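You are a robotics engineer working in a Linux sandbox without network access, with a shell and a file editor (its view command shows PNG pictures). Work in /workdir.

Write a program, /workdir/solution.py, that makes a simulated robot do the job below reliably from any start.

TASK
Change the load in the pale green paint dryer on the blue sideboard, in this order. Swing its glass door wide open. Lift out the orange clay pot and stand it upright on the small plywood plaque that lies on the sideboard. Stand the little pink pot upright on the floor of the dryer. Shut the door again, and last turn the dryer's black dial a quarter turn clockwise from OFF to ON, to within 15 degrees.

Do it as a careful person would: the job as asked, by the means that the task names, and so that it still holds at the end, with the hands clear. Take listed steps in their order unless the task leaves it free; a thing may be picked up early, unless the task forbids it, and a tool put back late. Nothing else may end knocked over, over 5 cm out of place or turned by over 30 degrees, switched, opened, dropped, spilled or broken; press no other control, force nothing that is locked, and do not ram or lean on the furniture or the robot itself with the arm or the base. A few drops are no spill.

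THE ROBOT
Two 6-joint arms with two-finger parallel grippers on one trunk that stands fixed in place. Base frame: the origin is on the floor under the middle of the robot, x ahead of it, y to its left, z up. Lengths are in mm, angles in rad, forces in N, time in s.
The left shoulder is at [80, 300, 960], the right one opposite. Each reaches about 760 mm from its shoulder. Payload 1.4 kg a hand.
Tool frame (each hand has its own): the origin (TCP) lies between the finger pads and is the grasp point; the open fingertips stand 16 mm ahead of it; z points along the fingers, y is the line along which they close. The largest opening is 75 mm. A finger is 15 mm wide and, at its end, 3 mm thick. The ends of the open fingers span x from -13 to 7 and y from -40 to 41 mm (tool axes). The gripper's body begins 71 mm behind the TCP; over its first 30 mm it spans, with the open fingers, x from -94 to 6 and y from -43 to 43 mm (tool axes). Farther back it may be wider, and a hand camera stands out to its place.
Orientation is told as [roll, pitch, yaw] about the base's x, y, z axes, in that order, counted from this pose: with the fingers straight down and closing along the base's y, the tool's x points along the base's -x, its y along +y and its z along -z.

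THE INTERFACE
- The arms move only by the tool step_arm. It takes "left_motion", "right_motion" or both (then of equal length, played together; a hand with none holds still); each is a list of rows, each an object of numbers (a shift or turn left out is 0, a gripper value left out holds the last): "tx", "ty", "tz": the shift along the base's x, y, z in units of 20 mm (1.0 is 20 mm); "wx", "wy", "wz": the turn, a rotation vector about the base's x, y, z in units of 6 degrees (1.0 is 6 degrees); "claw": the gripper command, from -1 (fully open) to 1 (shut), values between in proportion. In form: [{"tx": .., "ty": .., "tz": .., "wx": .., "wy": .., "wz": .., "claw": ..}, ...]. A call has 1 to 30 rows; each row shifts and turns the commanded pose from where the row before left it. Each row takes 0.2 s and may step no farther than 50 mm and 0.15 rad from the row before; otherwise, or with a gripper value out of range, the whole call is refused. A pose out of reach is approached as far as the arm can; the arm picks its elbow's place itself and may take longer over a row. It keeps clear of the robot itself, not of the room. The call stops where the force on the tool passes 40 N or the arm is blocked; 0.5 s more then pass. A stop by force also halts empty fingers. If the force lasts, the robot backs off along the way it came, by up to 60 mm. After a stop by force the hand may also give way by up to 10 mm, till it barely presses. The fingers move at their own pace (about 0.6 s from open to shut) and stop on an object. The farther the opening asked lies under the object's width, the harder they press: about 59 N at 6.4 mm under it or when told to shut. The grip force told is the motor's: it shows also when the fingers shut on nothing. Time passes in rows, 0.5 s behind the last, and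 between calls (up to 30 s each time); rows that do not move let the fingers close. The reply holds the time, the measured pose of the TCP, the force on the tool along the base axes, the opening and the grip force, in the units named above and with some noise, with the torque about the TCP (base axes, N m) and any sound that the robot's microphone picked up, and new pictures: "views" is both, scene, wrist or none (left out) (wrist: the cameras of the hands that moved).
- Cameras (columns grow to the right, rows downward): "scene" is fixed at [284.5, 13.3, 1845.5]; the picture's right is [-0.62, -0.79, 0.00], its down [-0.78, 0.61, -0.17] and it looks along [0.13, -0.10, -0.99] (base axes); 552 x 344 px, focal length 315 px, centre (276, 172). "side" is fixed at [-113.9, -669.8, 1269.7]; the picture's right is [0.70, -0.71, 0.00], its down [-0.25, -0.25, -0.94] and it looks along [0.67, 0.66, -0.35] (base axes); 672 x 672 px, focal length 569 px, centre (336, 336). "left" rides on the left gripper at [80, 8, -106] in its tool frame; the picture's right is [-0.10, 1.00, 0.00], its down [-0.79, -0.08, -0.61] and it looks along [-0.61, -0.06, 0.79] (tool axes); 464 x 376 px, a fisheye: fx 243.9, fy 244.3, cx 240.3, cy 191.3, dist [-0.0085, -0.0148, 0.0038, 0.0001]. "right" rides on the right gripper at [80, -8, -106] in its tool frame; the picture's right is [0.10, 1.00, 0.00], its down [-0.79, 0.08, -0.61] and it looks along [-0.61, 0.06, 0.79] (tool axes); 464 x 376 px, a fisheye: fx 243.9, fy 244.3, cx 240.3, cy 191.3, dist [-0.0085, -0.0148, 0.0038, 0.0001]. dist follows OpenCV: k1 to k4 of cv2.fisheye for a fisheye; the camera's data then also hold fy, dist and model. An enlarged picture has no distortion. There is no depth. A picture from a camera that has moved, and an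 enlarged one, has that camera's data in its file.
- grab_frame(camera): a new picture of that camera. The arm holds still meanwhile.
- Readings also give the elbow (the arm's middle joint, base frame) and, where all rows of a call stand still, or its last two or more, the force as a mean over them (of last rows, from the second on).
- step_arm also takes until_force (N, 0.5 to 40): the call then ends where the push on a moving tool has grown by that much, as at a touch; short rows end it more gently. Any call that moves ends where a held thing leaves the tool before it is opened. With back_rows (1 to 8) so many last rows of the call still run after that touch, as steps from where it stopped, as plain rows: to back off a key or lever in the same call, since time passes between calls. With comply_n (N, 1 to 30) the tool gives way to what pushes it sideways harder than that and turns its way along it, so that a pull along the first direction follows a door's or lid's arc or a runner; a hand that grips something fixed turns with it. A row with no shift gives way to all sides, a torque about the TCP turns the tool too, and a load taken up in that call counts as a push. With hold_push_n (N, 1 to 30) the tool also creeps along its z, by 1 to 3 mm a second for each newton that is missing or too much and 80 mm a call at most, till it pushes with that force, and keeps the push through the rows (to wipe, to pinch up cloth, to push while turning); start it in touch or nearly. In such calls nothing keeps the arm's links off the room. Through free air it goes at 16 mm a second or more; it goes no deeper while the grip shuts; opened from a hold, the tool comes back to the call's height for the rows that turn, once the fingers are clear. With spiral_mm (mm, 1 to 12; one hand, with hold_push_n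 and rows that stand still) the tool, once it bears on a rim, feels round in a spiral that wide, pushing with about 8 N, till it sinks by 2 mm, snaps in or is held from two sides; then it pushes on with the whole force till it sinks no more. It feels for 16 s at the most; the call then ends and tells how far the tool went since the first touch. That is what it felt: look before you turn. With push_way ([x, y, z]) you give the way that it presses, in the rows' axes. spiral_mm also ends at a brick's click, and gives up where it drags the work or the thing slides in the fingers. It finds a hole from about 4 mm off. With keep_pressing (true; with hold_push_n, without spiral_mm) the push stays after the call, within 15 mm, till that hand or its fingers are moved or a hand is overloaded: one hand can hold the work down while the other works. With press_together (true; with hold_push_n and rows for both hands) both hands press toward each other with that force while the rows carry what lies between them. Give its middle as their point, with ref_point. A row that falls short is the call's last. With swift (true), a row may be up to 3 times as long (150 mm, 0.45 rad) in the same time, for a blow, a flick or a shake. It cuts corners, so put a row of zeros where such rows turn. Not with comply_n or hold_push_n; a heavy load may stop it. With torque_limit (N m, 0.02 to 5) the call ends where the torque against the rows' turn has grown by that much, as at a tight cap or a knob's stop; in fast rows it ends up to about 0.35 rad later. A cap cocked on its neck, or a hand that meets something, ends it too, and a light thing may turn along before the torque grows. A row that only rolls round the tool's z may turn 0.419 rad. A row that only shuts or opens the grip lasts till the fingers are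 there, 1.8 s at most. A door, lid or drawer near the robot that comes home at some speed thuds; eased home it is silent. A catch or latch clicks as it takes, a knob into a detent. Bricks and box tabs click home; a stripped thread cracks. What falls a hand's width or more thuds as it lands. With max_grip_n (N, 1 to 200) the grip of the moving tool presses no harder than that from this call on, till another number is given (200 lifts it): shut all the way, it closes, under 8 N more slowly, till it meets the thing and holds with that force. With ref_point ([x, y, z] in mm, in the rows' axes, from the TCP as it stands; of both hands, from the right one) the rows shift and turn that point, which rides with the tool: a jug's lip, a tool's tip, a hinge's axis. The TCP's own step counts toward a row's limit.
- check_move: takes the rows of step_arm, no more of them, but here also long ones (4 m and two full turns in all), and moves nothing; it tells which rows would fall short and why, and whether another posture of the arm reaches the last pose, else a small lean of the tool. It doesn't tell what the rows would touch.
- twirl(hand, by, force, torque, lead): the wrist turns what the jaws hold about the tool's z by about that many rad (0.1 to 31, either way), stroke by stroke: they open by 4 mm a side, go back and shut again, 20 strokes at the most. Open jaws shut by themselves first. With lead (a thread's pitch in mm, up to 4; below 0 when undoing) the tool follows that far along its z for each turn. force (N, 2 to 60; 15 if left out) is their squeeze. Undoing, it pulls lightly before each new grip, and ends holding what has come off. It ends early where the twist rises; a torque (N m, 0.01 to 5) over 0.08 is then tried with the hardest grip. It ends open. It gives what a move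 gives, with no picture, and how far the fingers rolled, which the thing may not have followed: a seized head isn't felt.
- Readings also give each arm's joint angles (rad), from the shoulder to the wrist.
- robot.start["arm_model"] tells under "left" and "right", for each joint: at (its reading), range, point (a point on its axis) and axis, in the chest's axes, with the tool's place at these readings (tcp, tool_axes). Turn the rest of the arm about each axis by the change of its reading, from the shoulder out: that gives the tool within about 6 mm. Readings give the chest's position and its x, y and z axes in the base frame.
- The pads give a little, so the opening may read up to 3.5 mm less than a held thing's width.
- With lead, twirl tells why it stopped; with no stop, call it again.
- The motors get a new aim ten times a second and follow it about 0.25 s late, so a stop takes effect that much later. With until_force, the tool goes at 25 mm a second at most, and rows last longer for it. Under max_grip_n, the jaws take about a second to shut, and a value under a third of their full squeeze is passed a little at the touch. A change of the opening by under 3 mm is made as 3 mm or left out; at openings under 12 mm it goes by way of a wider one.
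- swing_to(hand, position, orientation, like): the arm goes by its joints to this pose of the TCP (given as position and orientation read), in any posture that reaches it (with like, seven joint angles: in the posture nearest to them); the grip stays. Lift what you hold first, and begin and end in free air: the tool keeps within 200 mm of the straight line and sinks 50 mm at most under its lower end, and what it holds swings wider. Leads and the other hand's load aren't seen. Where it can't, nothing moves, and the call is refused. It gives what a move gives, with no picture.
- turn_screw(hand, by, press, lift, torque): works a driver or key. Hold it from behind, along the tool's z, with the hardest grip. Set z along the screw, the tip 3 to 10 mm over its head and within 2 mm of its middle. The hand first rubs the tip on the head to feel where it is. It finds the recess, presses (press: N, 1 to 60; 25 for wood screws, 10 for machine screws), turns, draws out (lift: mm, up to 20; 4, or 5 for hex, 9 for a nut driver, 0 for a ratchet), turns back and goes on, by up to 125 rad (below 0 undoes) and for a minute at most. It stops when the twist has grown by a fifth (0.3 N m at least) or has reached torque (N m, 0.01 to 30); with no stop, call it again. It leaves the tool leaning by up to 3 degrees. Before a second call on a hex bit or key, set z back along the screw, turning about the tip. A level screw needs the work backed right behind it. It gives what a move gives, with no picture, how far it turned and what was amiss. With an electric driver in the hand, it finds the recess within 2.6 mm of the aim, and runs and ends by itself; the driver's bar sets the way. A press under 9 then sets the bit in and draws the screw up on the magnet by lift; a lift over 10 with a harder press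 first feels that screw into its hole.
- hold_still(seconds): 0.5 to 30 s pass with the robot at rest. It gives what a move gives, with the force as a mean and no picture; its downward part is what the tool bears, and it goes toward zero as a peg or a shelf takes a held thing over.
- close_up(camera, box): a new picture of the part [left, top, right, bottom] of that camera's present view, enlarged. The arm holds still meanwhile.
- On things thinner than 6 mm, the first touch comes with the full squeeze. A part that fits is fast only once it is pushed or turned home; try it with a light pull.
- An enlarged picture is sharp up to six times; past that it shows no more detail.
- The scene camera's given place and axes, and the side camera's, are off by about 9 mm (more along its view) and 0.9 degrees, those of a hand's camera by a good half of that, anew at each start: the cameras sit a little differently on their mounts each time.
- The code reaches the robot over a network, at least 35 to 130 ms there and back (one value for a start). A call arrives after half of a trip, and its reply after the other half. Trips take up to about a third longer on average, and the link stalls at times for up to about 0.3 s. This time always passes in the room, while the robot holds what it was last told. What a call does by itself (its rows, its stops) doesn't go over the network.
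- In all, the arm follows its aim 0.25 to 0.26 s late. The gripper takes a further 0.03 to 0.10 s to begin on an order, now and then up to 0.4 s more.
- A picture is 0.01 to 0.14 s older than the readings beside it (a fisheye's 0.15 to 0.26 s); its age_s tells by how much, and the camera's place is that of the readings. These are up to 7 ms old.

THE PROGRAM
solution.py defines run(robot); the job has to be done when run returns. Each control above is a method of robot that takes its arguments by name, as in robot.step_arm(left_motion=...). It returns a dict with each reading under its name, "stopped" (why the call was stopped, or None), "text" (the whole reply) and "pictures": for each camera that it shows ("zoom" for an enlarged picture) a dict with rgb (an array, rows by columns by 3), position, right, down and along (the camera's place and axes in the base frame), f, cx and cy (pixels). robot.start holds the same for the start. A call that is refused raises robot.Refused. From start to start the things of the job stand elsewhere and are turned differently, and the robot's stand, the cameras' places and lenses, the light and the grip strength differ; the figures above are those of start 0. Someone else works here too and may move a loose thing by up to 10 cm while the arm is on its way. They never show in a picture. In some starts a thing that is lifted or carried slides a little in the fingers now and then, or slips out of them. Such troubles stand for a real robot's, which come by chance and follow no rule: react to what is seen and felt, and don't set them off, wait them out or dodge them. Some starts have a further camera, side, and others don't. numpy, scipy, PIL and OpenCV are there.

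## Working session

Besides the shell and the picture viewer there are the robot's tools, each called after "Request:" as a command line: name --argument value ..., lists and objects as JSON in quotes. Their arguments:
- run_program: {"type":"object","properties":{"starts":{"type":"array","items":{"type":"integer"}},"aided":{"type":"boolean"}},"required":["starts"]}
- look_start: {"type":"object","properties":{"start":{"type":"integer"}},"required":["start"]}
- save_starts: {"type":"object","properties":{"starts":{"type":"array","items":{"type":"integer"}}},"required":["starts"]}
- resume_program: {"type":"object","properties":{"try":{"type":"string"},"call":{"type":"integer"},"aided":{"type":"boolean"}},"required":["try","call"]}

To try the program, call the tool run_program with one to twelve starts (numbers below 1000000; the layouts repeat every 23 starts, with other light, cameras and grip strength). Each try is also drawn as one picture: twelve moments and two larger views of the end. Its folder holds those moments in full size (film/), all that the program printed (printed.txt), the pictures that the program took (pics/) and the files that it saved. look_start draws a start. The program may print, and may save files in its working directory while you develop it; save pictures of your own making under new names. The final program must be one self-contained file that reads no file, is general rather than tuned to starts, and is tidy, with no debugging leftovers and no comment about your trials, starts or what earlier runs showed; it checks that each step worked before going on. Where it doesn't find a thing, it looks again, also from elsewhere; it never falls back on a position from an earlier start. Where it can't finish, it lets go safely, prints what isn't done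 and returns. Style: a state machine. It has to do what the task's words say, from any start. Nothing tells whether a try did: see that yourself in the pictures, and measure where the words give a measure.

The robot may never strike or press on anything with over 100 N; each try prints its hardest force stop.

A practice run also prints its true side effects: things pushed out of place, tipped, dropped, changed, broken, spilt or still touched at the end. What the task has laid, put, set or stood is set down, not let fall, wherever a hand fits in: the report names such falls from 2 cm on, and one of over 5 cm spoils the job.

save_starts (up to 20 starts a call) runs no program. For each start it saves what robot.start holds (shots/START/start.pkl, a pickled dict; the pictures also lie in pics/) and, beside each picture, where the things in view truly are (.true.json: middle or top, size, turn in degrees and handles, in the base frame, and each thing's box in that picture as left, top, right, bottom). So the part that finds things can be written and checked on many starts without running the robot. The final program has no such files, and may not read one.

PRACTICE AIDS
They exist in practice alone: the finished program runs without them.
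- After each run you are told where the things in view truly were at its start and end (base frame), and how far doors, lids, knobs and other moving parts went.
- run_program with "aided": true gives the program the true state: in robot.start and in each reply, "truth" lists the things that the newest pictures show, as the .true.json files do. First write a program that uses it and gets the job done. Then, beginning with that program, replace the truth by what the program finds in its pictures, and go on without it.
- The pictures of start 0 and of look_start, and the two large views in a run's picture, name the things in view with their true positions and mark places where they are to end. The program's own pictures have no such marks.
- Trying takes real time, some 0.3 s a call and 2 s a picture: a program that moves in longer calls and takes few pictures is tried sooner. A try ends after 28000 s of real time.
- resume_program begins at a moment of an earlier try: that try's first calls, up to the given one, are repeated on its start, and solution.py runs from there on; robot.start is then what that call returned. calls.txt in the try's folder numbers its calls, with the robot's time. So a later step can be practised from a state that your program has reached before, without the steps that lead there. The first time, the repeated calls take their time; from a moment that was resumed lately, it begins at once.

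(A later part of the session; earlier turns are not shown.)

```bash
cd /workdir; ls; ls src dev; wc -l src/*; cat dev/mk.sh; cat src/a_base.py src/b_pic.py
```

```text
dev
pics
runs
shots
solution.py
src
start0
dev:
_all.py
a.png
allr.pkl
allr2.pkl
b.png
ba.py
ba2.py
clay.png
clay_known.png
clay_moved.png
clay_new.png
collect6.py
data.py
fit.py
gather.py
geo.py
h0.png
h1.png
h2.png
h3.png
h4.png
kin.py
lay.py
lib.py
looks.pkl
m0.png
m1.png
mk.sh
mont.py
moved.png
o1.txt
o2.txt
par.pkl
pink.png
pink_known.png
pink_moved.png
pink_new.png
plaque.png
plaque_known.png
plaque_moved.png
plaque_new.png
rep.py
src_v1
src_v2
t1.py
t10.py
t11.py
t12.py
t13.py
t14.py
t15.py
t16.py
t17.py
t18.py
t19.py
t2.py
t20.py
t21.py
t22.py
t3.py
t4.py
t5.py
t6.py
t7.py
t8.py
t9.py
v1.py
v2.py
v3.py
v4.py
v5.py
x1.py
x2.py

src:
a_base.py
b_pic.py
c_site.py
d_things.py
e_arm.py
f_plan.py
g_job.py
z_dev.py
  159 src/a_base.py
  191 src/b_pic.py
  218 src/c_site.py
  166 src/d_things.py
  127 src/e_arm.py
  151 src/f_plan.py
  343 src/g_job.py
   72 src/z_dev.py
 1427 total
#!/bin/bash
cd /workdir; cat src/[a-y]_*.py > solution.py; [ "$1" = final ] || cat src/z_dev.py >> solution.py; python -c "import solution"
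"""Change the load in the paint dryer and switch it on.

Lengths are in mm. The site frame stands on the sideboard under the dryer's front face: x leads into the
dryer, y to the left, z up. The joints' readings are some degrees off, so each look fits the dryer's known
edges to a hand camera's picture and corrects a filter over the site's place and the joints' offsets.
"""
import copy
from collections import namedtuple
from contextlib import suppress
from itertools import product

import cv2
import numpy as np
from scipy import ndimage
from scipy.spatial.transform import Rotation

X, Y, Z = np.eye(3)

# The dryer, in the site frame; a box is its lowest and its highest corner.
BODY = np.array([[0, -170, 8.5], [180, 109.5, 204]])
DISPLAY = np.array([[0, -158, 132.6], [0, -102.2, 151.6]])
CAVITY = np.array([[0, -90.3, 20], [172, 100.2, 191]])
DOOR = np.array([[-9.6, -87.6, 21.2], [-3, 108.5, 192.4]])
PANE = np.array([[-9.6, -72.5, 36.5], [-3, 94.9, 176.7]])
BAR = np.array([[-44.7, -84.8, 72], [-35.3, -75.3, 138]])
HANDLE = np.array([[-46, -86, 58], [-10, -74, 152]])
HINGE = np.array([-6, 111, 0])
GRIP = np.array([-40, -80, 98])
DIAL = np.array([0, -130, 80])
DIAL_RADIUS = 17.3
KNOB = np.array([[-24, -148, 62], [0, -112, 98]])
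ROUNDING = 1.4
FLOOR = 20
SLAB = 18.3

# Weights on red, green and blue that bring out one side of an edge.
BRIGHT = np.array([.33, .34, .33])
GREEN = np.array([-.7, 1.4, -.7])
BLUE = np.array([-.7, 0, .7])
CREAM = np.array([1, -.3, 0])
UNTINTED = np.array([.1, -1.1, 1])


class Trouble(Exception):
    """A step could not be done."""


# ---------------------------------------------------------------- geometry

def turn(vector):
    return cv2.Rodrigues(np.asarray(vector, float))[0]


def frame(place=(0, 0, 0), axes=np.eye(3)):
    pose = np.eye(4)
    pose[:3, :3], pose[:3, 3] = axes, place
    return pose


def about(point, vector):
    axes = turn(vector)
    return frame(point - axes @ point, axes)


def inverse(pose):
    return frame(-pose[:3, 3] @ pose[:3, :3], pose[:3, :3].T)


def apply(pose, points):
    return np.asarray(points) @ pose[:3, :3].T + pose[:3, 3]


def gap(start, end):
    """The shift and the rotation vector that lead from one pose to another."""
    return np.r_[end[:3, 3] - start[:3, 3], Rotation.from_matrix(end[:3, :3] @ start[:3, :3].T).as_rotvec()]


def moved(pose, step):
    return frame(pose[:3, 3] + step[:3], turn(step[3:]) @ pose[:3, :3])


def aim(place, yaw, pitch):
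    """A tool pose whose fingers close level and point along yaw, pitched down; both in degrees."""
    return frame(place, turn(Z * np.radians(yaw)) @ turn(Y * np.radians(pitch + 90)))


def slopes(function, x, steps):
    """The numerical Jacobian of a function."""
    value = function(x)
    return np.stack([(function(x + step) - value) / step.sum() for step in np.diag(steps)], -1)


def behind(eye, points, box):
    """Which of the points a box hides from the eye."""
    span = (box[:, None] - eye) / (points - eye + 1e-9)
    enters, leaves = span.min(0).max(1), span.max(0).min(1)
    return (enters < np.minimum(leaves, 1)) & (leaves > 0)


class Chain:
    """One arm's kinematics in the base frame."""
    JOINTS = [0, 1, 3, 4, 5, 6]
    LEAST_ELBOW = .45

    def __init__(self, start, side):
        model = start['arm_model'][side]
        self.rest, self.range, self.points, axes = (np.array(model[key], float)[self.JOINTS]
                                                    for key in ('at', 'range', 'point', 'axis'))
        self.range += [.03, -.03]
        self.range[2, 0] = self.LEAST_ELBOW
        self.axes = axes / np.linalg.norm(axes, axis=1)[:, None]
        self.chest = frame(start['chest position'], square(start['chest axes']))
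        self.tool = frame(model['tcp'], square(model['tool_axes']))

    def links(self, joints):
        poses = [self.chest]
        for point, axis, angle in zip(self.points, self.axes, joints - self.rest):
            poses.append(poses[-1] @ about(point, axis * angle))
        return poses

    def forward(self, joints):
        return self.links(joints)[-1] @ self.tool

    def solve(self, pose, joints, offsets):
        """The readings at which joints with these offsets bring the tool to a pose; None if out of reach."""
        lever = np.array([1, 1, 1, 150, 150, 150])
        for _ in range(40):
            links = self.links(joints + offsets)
            tool = links[-1] @ self.tool
            error = gap(tool, pose) * lever
            if np.abs(error).max() < .05:
                return joints
            axes = np.array([link[:3, :3] @ axis for link, axis in zip(links, self.axes)])
            points = np.array([apply(link, point) for link, point in zip(links, self.points)])
            jacobian = np.hstack([np.cross(axes, tool[:3, 3] - points), axes]) * lever
            step = np.linalg.solve(jacobian @ jacobian.T + 20 * np.eye(6), jacobian @ error)
            before, joints = joints, np.clip(joints + step * min(1, .4 / np.abs(step).max()), *self.range.T)
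            if np.abs(joints - before).max() < 1e-5 * np.abs(error).max():
                break
        return None


def square(rows):
    """The rotation nearest to three axes given as rows."""
    left, _, right = np.linalg.svd(np.array(rows, float).T)
    return left @ right


class Reading:
    """What one reply tells of one arm."""

    def __init__(self, reply, side):
        axes = Rotation.from_euler('xyz', reply[side + '_orientation']).as_matrix() @ np.diag([-1, 1, -1])
        self.pose = frame(reply[side + '_position'], axes)
        self.joints = np.array(reply[side + '_joint angles'])[Chain.JOINTS]
        self.width = reply[side + '_grip_width']
        self.force = np.array(reply[side + '_contact_force'])


# ---------------------------------------------------------------- pictures

class Picture:
    """A hand camera's fisheye picture, with the arm's readings beside it."""

    def __init__(self, reply, side):
        shot = reply['pictures'][side]
        self.side, self.reading = side, Reading(reply, side)
        self.rgb = shot['rgb'].astype(np.float32)
        self.focal, self.centre = np.array([shot['f'], shot['fy']]), np.array([shot['cx'], shot['cy']])
        self.lens = np.r_[np.array(shot['dist'])[::-1], 1]
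        camera = frame(shot['position'], square([shot['right'], shot['down'], shot['along']]))
        self.mount = inverse(self.reading.pose) @ camera
        hsv = cv2.cvtColor(cv2.GaussianBlur(self.rgb, (0, 0), .8) / 255, cv2.COLOR_RGB2HSV)
        self.hue, self.saturation, self.value = hsv.transpose(2, 0, 1)
        rows, columns = np.indices(self.hue.shape) + .5
        self.free = np.zeros(self.hue.shape, np.uint8)
        self.free[3:-3, 3:-3] = 1
        self.free[np.hypot(columns - self.centre[0], rows - self.centre[1]) > 238] = 0

    def project(self, points):
        radius = np.hypot(points[..., 0], points[..., 1]) + 1e-9
        angle = np.minimum(np.arctan2(radius, points[..., 2]), 1.6)
        return self.centre + self.focal * points[..., :2] * (angle * np.polyval(self.lens, angle ** 2) / radius)[..., None]

    def rays(self, pixels):
        flat = (pixels - self.centre) / self.focal
        angle = radius = np.linalg.norm(flat, axis=-1, keepdims=True) + 1e-9
        for _ in range(6):
            angle = radius / np.polyval(self.lens, angle ** 2)
        return np.concatenate([np.sin(angle) * flat / radius, np.cos(angle)], -1)

    def hide(self, points, margin):
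        """Take a small convex body out of what the picture shows; its points are in the camera's frame."""
        mask = np.zeros_like(self.free)
        cv2.fillConvexPoly(mask, cv2.convexHull(self.project(points).astype(np.int32)), 1)
        self.free[cv2.dilate(mask, np.ones((2 * margin + 1,) * 2, np.uint8)) > 0] = 0

    def without(self, bodies, view, margin):
        """A copy of the picture in which some bodies are hidden."""
        picture = copy.copy(self)
        picture.free = self.free.copy()
        for points in (apply(view, body) for body in bodies):
            if points[:, 2].min() > 0:
                picture.hide(points, margin)
        return picture

    def hide_gripper(self, mount):
        finger = np.array([[7, 0, 15], [7, 3, 15], [-6, 0, 16], [-42, 0, -20], [-96, 0, -54], [8, 0, -58], [8, 26, -56], [8, 32, -66]])
        for sign in (-1, 1):
            self.hide(apply(inverse(mount), (finger + Y * self.reading.width / 2) * [1, sign, 1]), 4)
        for left in range(-48, 48, 16):
            self.hide(apply(inverse(mount), [[10, y, z] for y in (left, left + 16) for z in (-57, -130)]), 4)

    def tinted(self, hue, spread, palest, deepest):
        """The mask of the pixels of a colour."""
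        near = np.abs((self.hue - hue + 180) % 360 - 180) < spread
        return near & (self.saturation > palest) & (self.saturation < deepest) & (self.value > .08)

    def likened(self, pixels, tint, colour):
        """A grey copy that is bright where a colour is strong and near to a shade of these tinted pixels."""
        weights = sample(self.tinted(*tint) * np.float32(self.free), pixels[None])[0] + 1e-3
        shade = weights @ sample(self.rgb, pixels[None])[0] + 1
        unlike = np.linalg.norm(np.cross(self.rgb, shade / np.linalg.norm(shade)), axis=2)
        picture = copy.copy(self)
        picture.rgb = np.float32(.6 * self.rgb @ colour - unlike)[..., None].repeat(3, 2)
        return picture

    def greenish(self):
        """The mask of the pixels that are greener than the room, whatever the light's colour."""
        smooth = cv2.GaussianBlur(self.rgb, (0, 0), 1.5)
        green = smooth @ GREEN / (smooth @ BRIGHT + 20)
        return (green > np.median(green[self.free > 0]) + .07) & (smooth[..., 0] < 235) & (self.free > 0)

    def fingertips(self):
        """Where the fingertips are in the tool's frame, and where they show against a brighter ground."""
        tips = np.array([[7, sign * (self.reading.width / 2 + 1.6), 13] for sign in (-1, 1)])
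        pixels = []
        for guess in self.project(apply(inverse(self.mount), tips)):
            left, top = (guess - [28, 24]).astype(int)
            grey = cv2.resize(self.rgb[top:top + 56, left:left + 56].mean(2), None, fx=4, fy=4, interpolation=cv2.INTER_CUBIC)
            dark, bright = np.percentile(grey[-40:], 5), np.median(grey[:120])
            labels = ndimage.label(grey < (dark + bright) / 2)[0]
            rows, columns = np.nonzero(labels == np.bincount(labels[-1], minlength=2)[1:].argmax() + 1)
            if bright < 1.5 * dark or not len(rows) or rows.min() == 0 or np.ptp(columns[rows < rows.min() + 24]) > 40:
                return None
            pixels.append([left + (columns[rows < rows.min() + 6].mean() + .5) / 4, top + rows.min() / 4])
        return tips, np.array(pixels)


def blobs(mask, least):
    """The pixels of each patch in a mask that has at least so many, the largest first."""
    labels, count = ndimage.label(mask)
    sizes = np.bincount(labels.ravel())[1:]
    return [np.argwhere(labels == k + 1)[:, ::-1] + .5 for k in np.argsort(-sizes) if sizes[k] >= least]


def sample(image, pixels):
    places = (pixels - .5).astype(np.float32)
    return cv2.remap(image, places[..., 0], places[..., 1], cv2.INTER_LINEAR, borderMode=cv2.BORDER_REPLICATE)


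# ---------------------------------------------------------------- fitting edges

def edge(start, end, inward, colour, spacing=7):
    """Samples along an edge, a row each: place, tangent, the way to its more coloured side, that colour."""
    start, end = np.asarray(start, float), np.asarray(end, float)
    length = np.linalg.norm(end - start)
    count = max(1, int(length / spacing))
    places = start + np.outer((np.arange(count) + 1) / (count + 1), end - start)
    return np.hstack([places, np.tile(np.r_[(end - start) / length, inward, colour], (count, 1))])


Fit = namedtuple('Fit', 'state cover seen found pixels')


class Matcher:
    """Fits the edges of rigid parts to a picture.

    poses(state) gives each part's pose in the camera's frame, edges(state) each part's visible samples.
    A shaded thing's colour begins inset pixels inside its true outline.
    """

    def __init__(self, picture, poses, edges, steps, inset=0):
        self.picture, self.poses, self.edges, self.steps, self.inset = picture, poses, edges, steps, inset

    def linearise(self, state):
        parts = self.edges(state)

        def pixels(x, columns=None):
            return self.picture.project(np.vstack([apply(pose, part[:, :3] + (part[:, columns] if columns else 0))
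                                                   for pose, part in zip(self.poses(x), parts)]))
        places = pixels(state)
        tangents = pixels(state, slice(3, 6)) - places
        normals = tangents[:, ::-1] * [-1, 1] / (np.linalg.norm(tangents, axis=1)[:, None] + 1e-9)
        normals *= np.sign(((pixels(state, slice(6, 9)) - places) * normals).sum(1))[:, None]
        jacobian = np.einsum('nik,ni->nk', slopes(pixels, state, self.steps), normals)
        return places + self.inset * normals, normals, np.vstack(parts)[:, 9:], jacobian

    def contrast(self, places, normals, colours, reach):
        """How steeply each sample's colour rises along its normal, at every half pixel within reach."""
        lines = places[:, None] + np.arange(-reach - 1, reach + 1.1, .5)[:, None] * normals[:, None]
        profile = np.einsum('nkc,nc->nk', sample(self.picture.rgb, lines), colours)
        return (profile[:, 4:] - profile[:, :-4]) / 2 * sample(self.picture.free, lines[:, 2:-2])

    def search(self, state, cover, reach=40):
        """The best match anywhere within the prior, by a random search that narrows down."""
        places, normals, colours, jacobian = self.linearise(state)
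        rise = self.contrast(places, normals, colours, reach)
        peaks = np.tanh(rise / 6) * (rise > 1.5) * (rise == ndimage.maximum_filter1d(rise, 7))
        root = np.linalg.cholesky(cover)
        visible = peaks.any(1)
        if visible.sum() < 6:
            return state
        peaks = peaks[visible]
        shifts, sizes, ways = np.linalg.svd(jacobian[visible] @ root, full_matrices=False)
        count = max(1, (sizes > .2 * np.sqrt(len(peaks))).sum())
        shifts, sizes, ways = shifts[:, :count], sizes[:count], ways[:count]
        random = np.random.default_rng(0)
        tries = random.normal(size=(4000, count)) * 1.3
        for blur in (4, 3, 2.2, 1.6, 1.2, .9):
            field = ndimage.grey_dilation(peaks, structure=-.5 * (np.arange(-12, 13)[None] / (2 * blur)) ** 2).clip(0)
            index = np.rint(2 * (tries * sizes @ shifts.T + reach)).astype(int).clip(0, 4 * reach)
            score = field[np.arange(len(field)), index].sum(1) - .8 * (tries ** 2).sum(1)
            best = tries[np.argsort(-score)[:40]]
            spread = np.minimum(.7, .45 * blur * np.sqrt(len(peaks)) / sizes)
            tries = np.repeat(best, 40, 0) + random.normal(size=(1600, count)) * spread * random.random((1600, 1))
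        return state + root @ ways.T @ best[0]

    def fit(self, prior, cover, noise, start=None):
        state = self.search(prior, cover) if start is None else start
        weight = np.linalg.inv(cover)
        for reach in (5, 4, 3, 2, 2):
            places, normals, colours, jacobian = self.linearise(state)
            rise = self.contrast(places, normals, colours, reach)
            offsets = np.arange(-reach, reach + .1, .5)
            tops = (rise[:, 1:-1] >= rise[:, :-2]) & (rise[:, 1:-1] > rise[:, 2:]) & (rise[:, 1:-1] > 2)
            index = (tops * np.sqrt(rise[:, 1:-1].clip(0)) * np.exp(-(offsets[1:-1] / reach) ** 2)).argmax(1) + 1
            before, top, after = (rise[np.arange(len(rise)), index + k] for k in (-1, 0, 1))
            error = offsets[index] + .25 * (before - after) / np.minimum(before - 2 * top + after, -1e-6)
            seen = sample(self.picture.free, places[:, None])[:, 0] > 0
            usable = tops.any(1) & seen
            step = np.zeros(len(state))
            for scale in (2, 1.4, 1, 1, 1):
                trust = usable / (1 + ((error - jacobian @ step) / (scale * reach / 2.5)) ** 2) ** 2 / noise ** 2
                information = weight + jacobian.T * trust @ jacobian
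                step = np.linalg.solve(information, jacobian.T @ (trust * error) + weight @ (prior - state))
            state = state + step
        return Fit(state, np.linalg.inv(information), seen, usable & (np.abs(error - jacobian @ step) < 1.2), places)
```

```bash
cd /workdir; cat src/c_site.py
```

```text
# ---------------------------------------------------------------- the dryer and the sideboard

def swung(angle):
    """The door's pose when it is open by so many degrees."""
    return about(HINGE, -Z * np.radians(angle))


def outline(box, eye, colour, rounding):
    """The samples of the silhouette of a box with rounded edges."""
    edges = []
    for along in range(3):
        i, j = (along + 1) % 3, (along + 2) % 3
        for a, b in np.ndindex(2, 2):
            inward, start, span = np.zeros(3), box[0].copy(), np.eye(3)[along] * np.ptp(box[:, along])
            inward[[i, j]] = 1 - 2 * a, 1 - 2 * b
            start[[i, j]] = box[a, i], box[b, j]
            faces = (eye - start) * inward < 0
            if faces[i] != faces[j]:
                across = np.cross(span, eye - start)
                start += rounding * (inward - across * np.sign(across @ inward) / np.linalg.norm(across))
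                edges.append(edge(start, start + span, inward, colour))
    return np.vstack(edges)


def rectangle(box, x, colours, inward):
    """The samples of a box's right, left, lower and upper edge in a plane across x."""
    (_, right, low), (_, left, high) = box
    ends = [((right, low), (right, high), Y), ((left, low), (left, high), -Y),
            ((right, low), (left, low), Z), ((right, high), (left, high), -Z)]
    return [edge([x, *start], [x, *end], inward * way, colour) for (start, end, way), colour in zip(ends, colours)]


def body_edges(eye, shut):
    box = outline(BODY, eye, GREEN, ROUNDING)
    edges = rectangle(DISPLAY, 0, [GREEN, GREEN, BRIGHT, BRIGHT], -1)
    if shut:
        edges.append(box[(box[:, 0] > 5) | (box[:, 2] > DOOR[1, 2] + 5) | (box[:, 1] < DOOR[0, 1] - 5)])
    else:
        back = np.vstack(rectangle(CAVITY, CAVITY[1, 0], [GREEN + .4 * BRIGHT] * 4, -1))
        mouth = eye + (back[:, :3] - eye) * eye[0] / (eye[0] - CAVITY[1, 0])
        through = ((mouth > CAVITY[0] + 2) & (mouth < CAVITY[1] - 2))[:, 1:].all(1)
        edges += [box, back[through], *rectangle(CAVITY, 0, [BRIGHT] * 4, -1)[::3]]
    for angle in np.arange(0, 2 * np.pi, np.pi / 8):
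        out = np.array([0, np.cos(angle), np.sin(angle)])
        place = DIAL + DIAL_RADIUS * out
        if (eye - place) @ out > 0 and out[2] > -.3:
            edges.append(np.r_[place, np.cross(X, out), out, BRIGHT])
    return np.vstack(edges)


def door_edges(eye, shut):
    """The samples of the door's frame and of its handle, for an eye in the door's frame."""
    near, far = DOOR[:, 0] if eye[0] < DOOR[0, 0] else DOOR[::-1, 0]
    colours = [CREAM if shut else UNTINTED] * 4
    edges = []
    for front, back in zip(rectangle(PANE, near, colours, -1), rectangle(PANE, far, colours, -1)):
        edges.append(front if (front[0, :3] - eye) @ front[0, 6:9] < 0 else back)
    if shut:
        edges += [front for front in rectangle(DOOR, near, colours, 1) if (front[0, :3] - eye) @ front[0, 6:9] < 0]
    frame_edges = np.vstack(edges)
    edges = [frame_edges[~behind(eye, frame_edges[:, :3], HANDLE)]]
    if eye[0] < DOOR[0, 0]:
        middle, radius = BAR.mean(0) * [1, 1, 0], np.ptp(BAR[:, 0]) / 2
        out = np.cross(Z, eye - middle) / np.linalg.norm((eye - middle)[:2])
        edges += [edge(*(middle + way * radius + np.outer(BAR[:, 2], Z)), way, BRIGHT, 5) for way in (out, -out)]
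    return np.vstack(edges)


class Belief:
    """A Kalman filter over the site's place, the sideboard's edges, the door's angle and the arms' errors."""
    SITE, FRONT, BACK, END, ANGLE = slice(0, 4), 4, 5, 6, 7
    OFFSETS = {'left': slice(8, 14), 'right': slice(20, 26)}
    MOUNT = {'left': slice(14, 20), 'right': slice(26, 32)}

    def __init__(self, start):
        self.chains = {side: Chain(start, side) for side in self.OFFSETS}
        self.joints = {side: Reading(start, side).joints for side in self.OFFSETS}
        arm = [.035] * 6 + [3, 3, 7] + [.009] * 3
        spread = np.array([300, 300, 200, .2, 40, 80, 80, .3] + arm + arm)
        self.state, self.cover = np.zeros(32), np.diag(spread ** 2)
        self.state[[self.FRONT, self.BACK, self.END]] = -100, 350, 200
        self.steps = np.array([.1, .1, .1, 1e-4, .1, .1, .1, .02] + 2 * ([1e-4] * 6 + [.1] * 3 + [1e-4] * 3))

    def site(self, state=None):
        x = (self.state if state is None else state)[self.SITE]
        return frame(x[:3], turn(Z * x[3]))

    def tool(self, side, reading, state=None):
        """The tool's true pose in the site frame."""
        state, chain = self.state if state is None else state, self.chains[side]
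        error = chain.forward(reading.joints + state[self.OFFSETS[side]]) @ inverse(chain.forward(reading.joints))
        return inverse(self.site(state)) @ error @ reading.pose

    def mount(self, picture, state=None):
        error = (self.state if state is None else state)[self.MOUNT[picture.side]]
        return picture.mount @ frame(error[:3], turn(error[3:]))

    def camera(self, picture, state=None):
        return self.tool(picture.side, picture.reading, state) @ self.mount(picture, state)

    def update(self, miss, noise, start=None):
        """Take in a measurement, given as what a state misses it by; tells the largest miss that is left."""
        state = self.state if start is None else start
        for _ in range(4):
            jacobian = slopes(miss, state, self.steps)
            gain = self.cover @ jacobian.T @ np.linalg.inv(jacobian @ self.cover @ jacobian.T + noise ** 2 * np.eye(len(jacobian)))
            state = self.state - gain @ (miss(state) + jacobian @ (self.state - state))
        if np.abs(miss(state)).max() > 4 * noise:
            return False
        self.state, self.cover = state, self.cover - gain @ jacobian @ self.cover
        return True

    def loosen(self, index, spread):
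        self.cover[index, index] += np.diag(np.square(spread)) if np.ndim(spread) else spread ** 2

    def calibrate(self, picture):
        """Find how the camera sits on its hand from where it sees the fingertips."""
        found = picture.fingertips()
        return found is not None and self.update(
            lambda x: (picture.project(apply(inverse(self.mount(picture, x)), found[0])) - found[1]).ravel(), .4)

    def spot(self, picture):
        """Find the dryer roughly, by the extent of the largest green patch."""
        picture.hide_gripper(self.mount(picture))
        patches = blobs(ndimage.binary_dilation(ndimage.binary_opening(picture.greenish()), iterations=6), 2500)
        if not patches:
            return False
        ways = np.array([[np.cos(a), np.sin(a)] for a in np.arange(0, 2 * np.pi, np.pi / 4)])
        extent = (patches[0] @ ways.T).max(0) - [6, 4] * 4
        corners = np.array([[BODY[i, 0], BODY[j, 1], BODY[k, 2]] for i, j, k in np.ndindex(2, 2, 2)])
        distance = picture.focal[1] * np.ptp(BODY[:, 2]) / (extent[2] + extent[6]) + BODY[1, 0] / 2
        start = self.state.copy()
        start[:3] = apply(picture.reading.pose @ picture.mount, distance * picture.rays(patches[0].mean(0))) - BODY.mean(0)
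        if not self.state[:3].any():
            self.state = start
        return self.update(lambda x: (picture.project(apply(inverse(self.camera(picture, x)), corners)) @ ways.T).max(0) - extent, 6, start)

    def parts(self, state):
        return [np.eye(4), swung(state[self.ANGLE]), frame(X * state[self.FRONT]), frame(X * state[self.BACK]),
                frame(Y * state[self.END])]

    def visible(self, eye, state, sideboard):
        front, back, end, angle = state[[self.FRONT, self.BACK, self.END, self.ANGLE]]
        poses = self.parts(state)
        to_door = inverse(poses[1])
        parts = [body_edges(eye, angle < 25), door_edges(apply(to_door, eye), angle < 25),
                 np.vstack([edge([0, end, z], [0, -700, z], Z, BRIGHT, 15) for z in (0, -SLAB)]),
                 edge([0, end, 0], [0, -700, 0], -X, BLUE, 15), edge([front, 0, 0], [back, 0, 0], -Y, BLUE, 15)]
        for k in (0, 2, 3, 4):
            points = apply(poses[k], parts[k][:, :3])
            hidden = np.any([behind(apply(to_door, eye), apply(to_door, points), box) for box in (HANDLE, DOOR + [[-2], [2]])], 0)
            if k:
                hidden |= behind(eye, points, BODY + [[-10], [10]]) | (not sideboard)
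            parts[k] = parts[k][~hidden]
        return parts

    def observe(self, picture, bodies=(), sideboard=True):
        """Correct the filter by the edges in a picture; tells how many samples matched, or 0 if too few did."""
        side = picture.side
        travel = np.abs(picture.reading.joints - self.joints[side])
        self.joints[side] = picture.reading.joints
        self.loosen(self.OFFSETS[side], np.full(6, .002 + .008 * min(1, travel.max())))
        self.loosen(self.SITE, np.array([.3, .3, .05, .001]))
        picture.hide_gripper(self.mount(picture))
        picture = picture.without(bodies, inverse(self.camera(picture)), 5)

        def poses(state):
            view = inverse(self.camera(picture, state))
            return [view @ pose for pose in self.parts(state)]
        matcher = Matcher(picture, poses, lambda state: self.visible(self.camera(picture, state)[:3, 3], state, sideboard), self.steps)
        fit = matcher.fit(self.state, self.cover, 1.5)
        if fit.found.sum() < max(30, .5 * fit.seen.sum()):
            return 0
        self.state, self.cover = fit.state, (fit.cover + fit.cover.T) / 2
        return fit.found.sum()

    def acquire(self, picture):
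        """Find the dryer in a hand's first picture; tells whether that worked."""
        before = self.state, self.cover.copy()
        first = not self.state[:3].any()
        if self.spot(picture) and (not first or self.observe(picture, sideboard=False)) and self.observe(picture):
            return True
        self.state, self.cover = before
        return False

    def rediscover(self, picture):
        """Find the dryer again near its place, with its door at any angle; tells whether that worked."""
        trials = []
        for angle in range(0, 111, 5):
            trial = copy.deepcopy(self)
            trial.expect_door(angle, 3)
            trial.loosen(self.SITE, np.array([12, 12, 3, .03]))
            trials.append((trial.observe(picture), trial))
        matches, best = max(trials, key=lambda trial: trial[0])
        if matches:
            self.state, self.cover, self.joints = best.state, best.cover, best.joints
        return matches > 0

    @property
    def door(self):
        return self.state[self.ANGLE]

    def expect_door(self, angle, spread):
        self.state[self.ANGLE] = angle
        self.cover[self.ANGLE] = self.cover[:, self.ANGLE] = 0
        self.loosen(self.ANGLE, spread)

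    def dial(self, picture):
        """How many degrees clockwise the dial's white mark stands from OFF, or None."""
        angles = np.arange(-60, 151)
        ways = np.c_[np.zeros(len(angles)), -np.sin(np.radians(angles)), np.cos(np.radians(angles))]
        points = DIAL + X * KNOB[0, 0] + ways[:, None] * np.arange(8, 13.1, .5)[:, None]
        pixels = picture.project(apply(inverse(self.camera(picture)), points))
        shine = ndimage.gaussian_filter1d(sample(picture.rgb.mean(2), pixels).mean(1), 3)
        mark = shine[30:-30] / (np.maximum(shine[:-60], shine[60:]) + 3)
        return angles[30 + mark.argmax()] if mark.max() > 1.4 else None
```

```bash
cd /workdir; cat src/d_things.py src/e_arm.py
```

```text
# ---------------------------------------------------------------- the loose things

def convincing(fit, share):
    return fit.seen.mean() > .35 and fit.found.sum() > share * fit.seen.sum()


class Thing:
    """A loose thing on level ground, and what is known of its place."""
    place = cover = None
    yaw, known = 0, False

    def lay(self, place, cover=4 * np.eye(3)):
        self.place, self.cover, self.known = place, cover, True

    def faces(self, eye, places):
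        """Which of the places an eye looks down on steeply enough to make the thing out."""
        return (eye - places)[..., 2] > self.least_slope * apart(eye, places)

    def tinted(self, picture, view, places):
        """At which of the places the thing's colour shows."""
        columns, rows = picture.project(apply(view, places + self.probes()[0].mean(0))).T
        mask = ndimage.binary_dilation(picture.tinted(*self.tint) & (picture.free > 0), iterations=2)
        return ndimage.map_coordinates(mask, [rows, columns], order=0)

    def scan(self, picture, view, poses):
        """The poses at which the thing's colour best fills its shape and stays out of its surroundings."""
        if not poses:
            return []
        poses, (inside, outside) = np.array(poses), self.probes()
        views = view @ poses
        pixels = picture.project(np.vstack([inside, outside]) @ views[:, :3, :3].transpose(0, 2, 1) + views[:, None, :3, 3])
        hits, seen = sample(picture.tinted(*self.tint) * np.float32(picture.free), pixels), sample(picture.free, pixels)
        k, best = len(inside), []
        score = hits[:, :k].sum(1) / (.8 * seen[:, :k].sum(1) + .2 * k) - hits[:, k:].sum(1) / (seen[:, k:].sum(1) + 1)
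        while score.max() > .3 and len(best) < 3:
            best.append(poses[score.argmax()])
            score[apart(poses[:, :3, 3], best[-1][:3, 3]) < 50] = 0
        return best

    def fit(self, picture, view, pose, spread):
        """Fit the thing's edges, from a pose that is off by about so much; the fit's state is the new pose."""
        def posed(state):
            return pose @ frame(state[:3], turn(state[3:]))

        def edges(state):
            return self.edges(inverse(view @ posed(state))[:3, 3])
        rows = edges(np.zeros(6))
        picture = picture.likened(picture.project(apply(view @ pose, rows[:, :3] + 7 * rows[:, 6:9])), self.tint, self.colour)
        matcher = Matcher(picture, lambda state: [view @ posed(state)], lambda state: [edges(state)], [.1] * 3 + [1e-3] * 3, self.inset)
        fit = matcher.fit(np.zeros(6), np.diag(np.square(spread)), 1.)
        return fit._replace(state=posed(fit.state))

    def find(self, picture, view, places):
        """Look for the thing where it was and on the places, and take in what shows; tells whether it does."""
        eye = inverse(view)[:3, 3]
        places = places[self.faces(eye, places) & self.tinted(picture, view, places)]
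        fits = [self.fit(picture, view, pose, self.spread) for pose in self.guesses(picture, view, places)]
        scored = [(fit.found.sum(), fit) for fit in fits if convincing(fit, .65) and fit.found.mean() > .45]
        if self.known and self.faces(eye, self.place):
            fit = self.fit(picture, view, upright(self.place, self.yaw), np.multiply(self.spread, .45))
            scored += [(fit.found.sum() + 6, fit)] if convincing(fit, .6) else []
        if scored:
            fit = max(scored, key=lambda option: option[0])[1]
            self.merge(fit.state, eye, fit.found.mean())
        return bool(scored)

    def merge(self, pose, eye, share):
        """Weigh a sighting, whose range is the less sure the farther and the less of it shows, against the known place."""
        place, self.yaw = pose[:3, 3], heading(pose)
        ray = (place - eye) * [1, 1, 0]
        cover = (np.outer(ray, ray) / (140 * share ** 2) ** 2 + np.eye(3)) / share ** 2
        if self.known:
            prior, miss = self.cover + 6 * np.eye(3), place - self.place
            weight = np.linalg.inv(prior + cover)
            if miss @ weight @ miss < 12:
                place, cover = self.place + prior @ weight @ miss, prior - prior @ weight @ prior
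        self.lay(place, cover)


class Pot(Thing):
    """A flower pot: a cone under a straight rim band. Its frame stands in the middle of its foot."""
    spread, inset, least_slope = (8, 8, 1.1, .01, .01, .01), .72, -.1

    def __init__(self, name, sizes, tint, colour):
        self.name, self.tint, self.colour = name, tint, colour
        self.foot, self.neck, self.radius, self.band, self.height = sizes
        self.opening = min(75, 2 * self.radius + 14)

    def hull(self):
        ring = np.array([[np.cos(a), np.sin(a), 0] for a in np.arange(0, 2 * np.pi, np.pi / 8)])
        return np.vstack([ring * self.foot, ring * (self.foot + self.neck) / 2 + Z * self.band / 2,
                          ring * self.radius + Z * self.band, ring * self.radius + Z * self.height])

    def grip(self, pitch, rise, roll, short):
        """The pot's pose in the frame of a tool whose fingers end at this share of its height, short of its middle."""
        dip = 16 * np.sin(np.radians(pitch)) + 7 * np.cos(np.radians(pitch))
        return inverse(aim([-short, 0, dip + rise * self.height], 0, pitch) @ upright([0, 0, 0], roll))

    def probes(self):
        """Points that show inside and outside the pot when it is seen along x."""
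        levels = [(self.foot, .1), ((self.foot + self.neck) / 2, .4), (self.radius, .87)]
        inside = [[0, k * (radius - 3), z * self.height] for radius, z in levels for k in (-1, -.5, 0, .5, 1)]
        outside = [[0, k * (radius + 6), z * self.height] for radius, z in levels for k in (-1, 1)]
        return (np.array(inside + [[3 - self.foot, 0, 2], [0, 0, self.height - 3]]),
                np.array(outside + [[-self.foot - 4, 0, -4], [self.radius, 0, self.height + 12]]))

    def edges(self, eye):
        """The samples of the silhouette, for an eye in the pot's frame."""
        bearing, distance = np.arctan2(eye[1], eye[0]), max(np.hypot(*eye[:2]), 2 * self.radius)

        def out(angle):
            return np.array([np.cos(bearing + angle), np.sin(bearing + angle), 0])
        rows = []
        for sign in (-1, 1):
            way = out(sign * np.arccos(min(.95, (self.foot + (self.neck - self.foot) * eye[2] / self.band) / distance)))
            top = max(4, .9 * self.band - self.radius * .45 * max(0, eye[2] - self.band) / distance)
            rows.append(edge(way * self.foot, way * np.interp(top, [0, self.band], [self.foot, self.neck]) + Z * top, -way, BRIGHT, 3))
            way = out(sign * np.arccos(self.radius / distance))
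            rows.append(edge(way * self.radius + Z * self.band, way * self.radius + Z * self.height, -way, BRIGHT, 3))
        for angle in np.linspace(-1.05, 1.05, 13):
            for radius, z, far, inward in ((self.foot, 0, eye[2] < 0, Z), (self.radius, self.height, eye[2] > self.height, -Z)):
                way = out(angle + np.pi * far)
                rows.append(np.r_[way * radius + Z * z, np.cross(Z, way), inward, BRIGHT])
        return np.vstack(rows)

    def guesses(self, picture, view, places):
        rays = places - inverse(view)[:3, 3]
        return self.scan(picture, view, [frame(place, turn(Z * np.arctan2(y, x))) for place, (x, y, _) in zip(places, rays)])

    def in_hand(self, picture, mount, held):
        """The pot's pose in the tool's frame, found near the one it had; None where it doesn't show there."""
        fit = self.fit(picture, inverse(mount), held, (4, 1.5, 5, .03, .08, .01))
        return fit.state if convincing(fit, .7) else None


class Plaque(Thing):
    """The plywood plaque: a board with one pointed end. Its frame lies in the middle of its top."""
    name, tint, colour, radius, height = 'plaque', (46, 20, .14, .62), (.7, .3, -.8), 48, 6
    spread, inset, least_slope = (8, 8, 1.5, .003, .003, .2), .2, .18
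    CORNERS = np.array([[-43, -30, 0], [37, -30, 0], [49, 0, 0], [37, 30, 0], [-43, 30, 0]], float)

    def probes(self):
        rim = np.vstack([np.linspace(a, b, 3, endpoint=False) for a, b in zip(self.CORNERS, np.roll(self.CORNERS, -1, 0))])
        return np.vstack([rim * .85, rim[::3] * .4]), rim * 1.35 - Z * 4

    def edges(self, eye):
        rows = []
        for start, end in zip(self.CORNERS, np.roll(self.CORNERS, -1, 0)):
            inward = np.cross(Z, end - start) / np.linalg.norm(end - start)
            drop = Z * self.height * ((eye - start) @ inward < 0)
            rows.append(edge(start - drop, end - drop, inward, BRIGHT, 5))
        return np.vstack(rows)

    def guesses(self, picture, view, places):
        poses = [upright(place, yaw) for place in places[::len(places) // 800 + 1] for yaw in range(0, 360, 15)]
        return [pose @ upright([0, 0, 0], flip) for pose in self.scan(picture, view, poses) for flip in (0, 180)]


def clay_pot():
    return Pot('orange pot', (18.6, 29, 33, 42, 56.4), (24, 13, .58, 1), (.9, -1.1, -.1))


def pink_pot():
    return Pot('pink pot', (13.6, 21.2, 23.9, 30, 40.4), (345, 24, .22, .72), (1, -1.4, .4))


# ---------------------------------------------------------------- the arms

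def blend(start, end, pace):
    """The poses of a straight way, at most pace mm and a matching turn apart."""
    step = gap(start, end)
    count = int(max(np.linalg.norm(step[:3]) / pace, np.linalg.norm(step[3:]) / min(.1, pace / 200))) + 1
    return [moved(start, step * (k + 1) / count) for k in range(count)]


def through(corners, pace):
    return [pose for start, end in zip(corners, corners[1:]) if np.abs(end - start).max() > 1e-6 for pose in blend(start, end, pace)]


def shifted(pose, shift):
    return frame(shift) @ pose


def backed(pose, distance, rise=0):
    """A tool pose drawn back level by so many mm, and raised."""
    ahead = pose[:3, 2] * [1, 1, 0]
    return shifted(pose, Z * rise - distance * ahead / np.linalg.norm(ahead))


def upright(place, yaw):
    return frame(place, turn(Z * np.radians(yaw)))


def heading(pose):
    return np.degrees(np.arctan2(pose[1, 0], pose[0, 0]))


def apart(one, other):
    """The level distance between two places."""
    return np.linalg.norm(np.subtract(one, other)[..., :2], axis=-1)


class Arm:
    """Moves one tool to true poses in the site frame, leading each joint by the slack of its friction."""
    SLACK = np.array([.003, .011, .007, .006, .003, .004])

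    def __init__(self, robot, side, belief):
        self.robot, self.side, self.belief, self.chain = robot, side, belief, belief.chains[side]
        self.sign = 1 if side == 'left' else -1
        self.reading = Reading(robot.start, side)
        self.command, self.goal = self.reading.pose, self.reading.joints
        self.slack, self.rising = np.array([-self.SLACK, self.SLACK]), np.zeros(6, int)
        self.stopped, self.parked = None, False
        self.pot = self.held = self.origin = None

    @property
    def pose(self):
        return self.belief.tool(self.side, self.reading)

    def bearing(self, place):
        """The yaw, in degrees, at which the arm points straight at a place."""
        way = place - apply(inverse(self.belief.site()) @ self.chain.chest, self.chain.points[0])
        return np.degrees(np.arctan2(way[1], way[0]))

    def course(self, poses):
        """The joints' readings for some poses in turn; None if one is out of reach."""
        joints, site, offsets = [self.reading.joints], self.belief.site(), self.belief.state[Belief.OFFSETS[self.side]]
        for pose in poses:
            joints.append(self.chain.solve(site @ pose, joints[-1], offsets))
            if joints[-1] is None:
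                return None
        return joints

    def reaches(self, poses):
        return self.course(poses) is not None

    def call(self, rows, views='none', **options):
        reply = self.robot.step_arm(**{self.side + '_motion': rows}, views=views, **options)
        self.reading = Reading(reply, self.side)
        self.stopped = reply['stopped'] or next((key for key in reply if 'out of reach' in key), None)
        if self.stopped:
            self.command = self.reading.pose
        return reply

    def drive(self, commands):
        """Send poses as the readings count them."""
        rows, self.parked = [], False
        for command in through([self.command, *commands], 45):
            step = gap(self.command, command)
            rows.append(dict(zip(('tx', 'ty', 'tz', 'wx', 'wy', 'wz'), np.r_[step[:3] / 20, np.degrees(step[3:]) / 6].tolist())))
            self.command = command
        rows.append({})
        for first in range(0, len(rows), 30):
            self.call(rows[first:first + 30])
            if self.stopped:
                raise Trouble(f'the {self.side} hand was stopped: {self.stopped}')

    def follow(self, poses):
        joints, commands = self.course(poses), []
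        if joints is None:
            raise Trouble(f'the {self.side} hand cannot reach {poses[-1][:3, 3].round()}')
        for before, self.goal in zip(joints, joints[1:]):
            self.rising = np.where(np.abs(self.goal - before) > .001, self.goal > before, self.rising)
            commands.append(self.chain.forward(self.goal + self.slack[self.rising, range(6)]))
        self.drive(commands)

    def move(self, pose, pace):
        self.follow(blend(self.pose, pose, pace))

    def learn(self):
        """Correct the slack by how far the joints fell short of a slow move through free air."""
        self.slack[self.rising, range(6)] += .7 * (self.goal - self.reading.joints)
        self.slack = self.slack.clip(np.outer([-3.5, -1], self.SLACK), np.outer([1, 3.5], self.SLACK))

    def reach(self, pose, pace=10, tolerance=1.8, by=()):
        for k in range(4):
            self.follow(through([self.pose, *(() if k else by), pose], pace))
            self.learn()
            if np.linalg.norm(gap(self.pose, pose)[:3]) < tolerance:
                return

    def open(self, width=75):
        if abs(self.reading.width - width) > 2:
            self.call([{'claw': 1 - width / 37.5}, {}, {}, {}])

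    def close(self, force):
        self.call([{'claw': 1}, {}, {}, {}, {}], max_grip_n=force)
        return self.reading.width

    def picture(self):
        return Picture(self.call([{}], views='wrist'), self.side)
```

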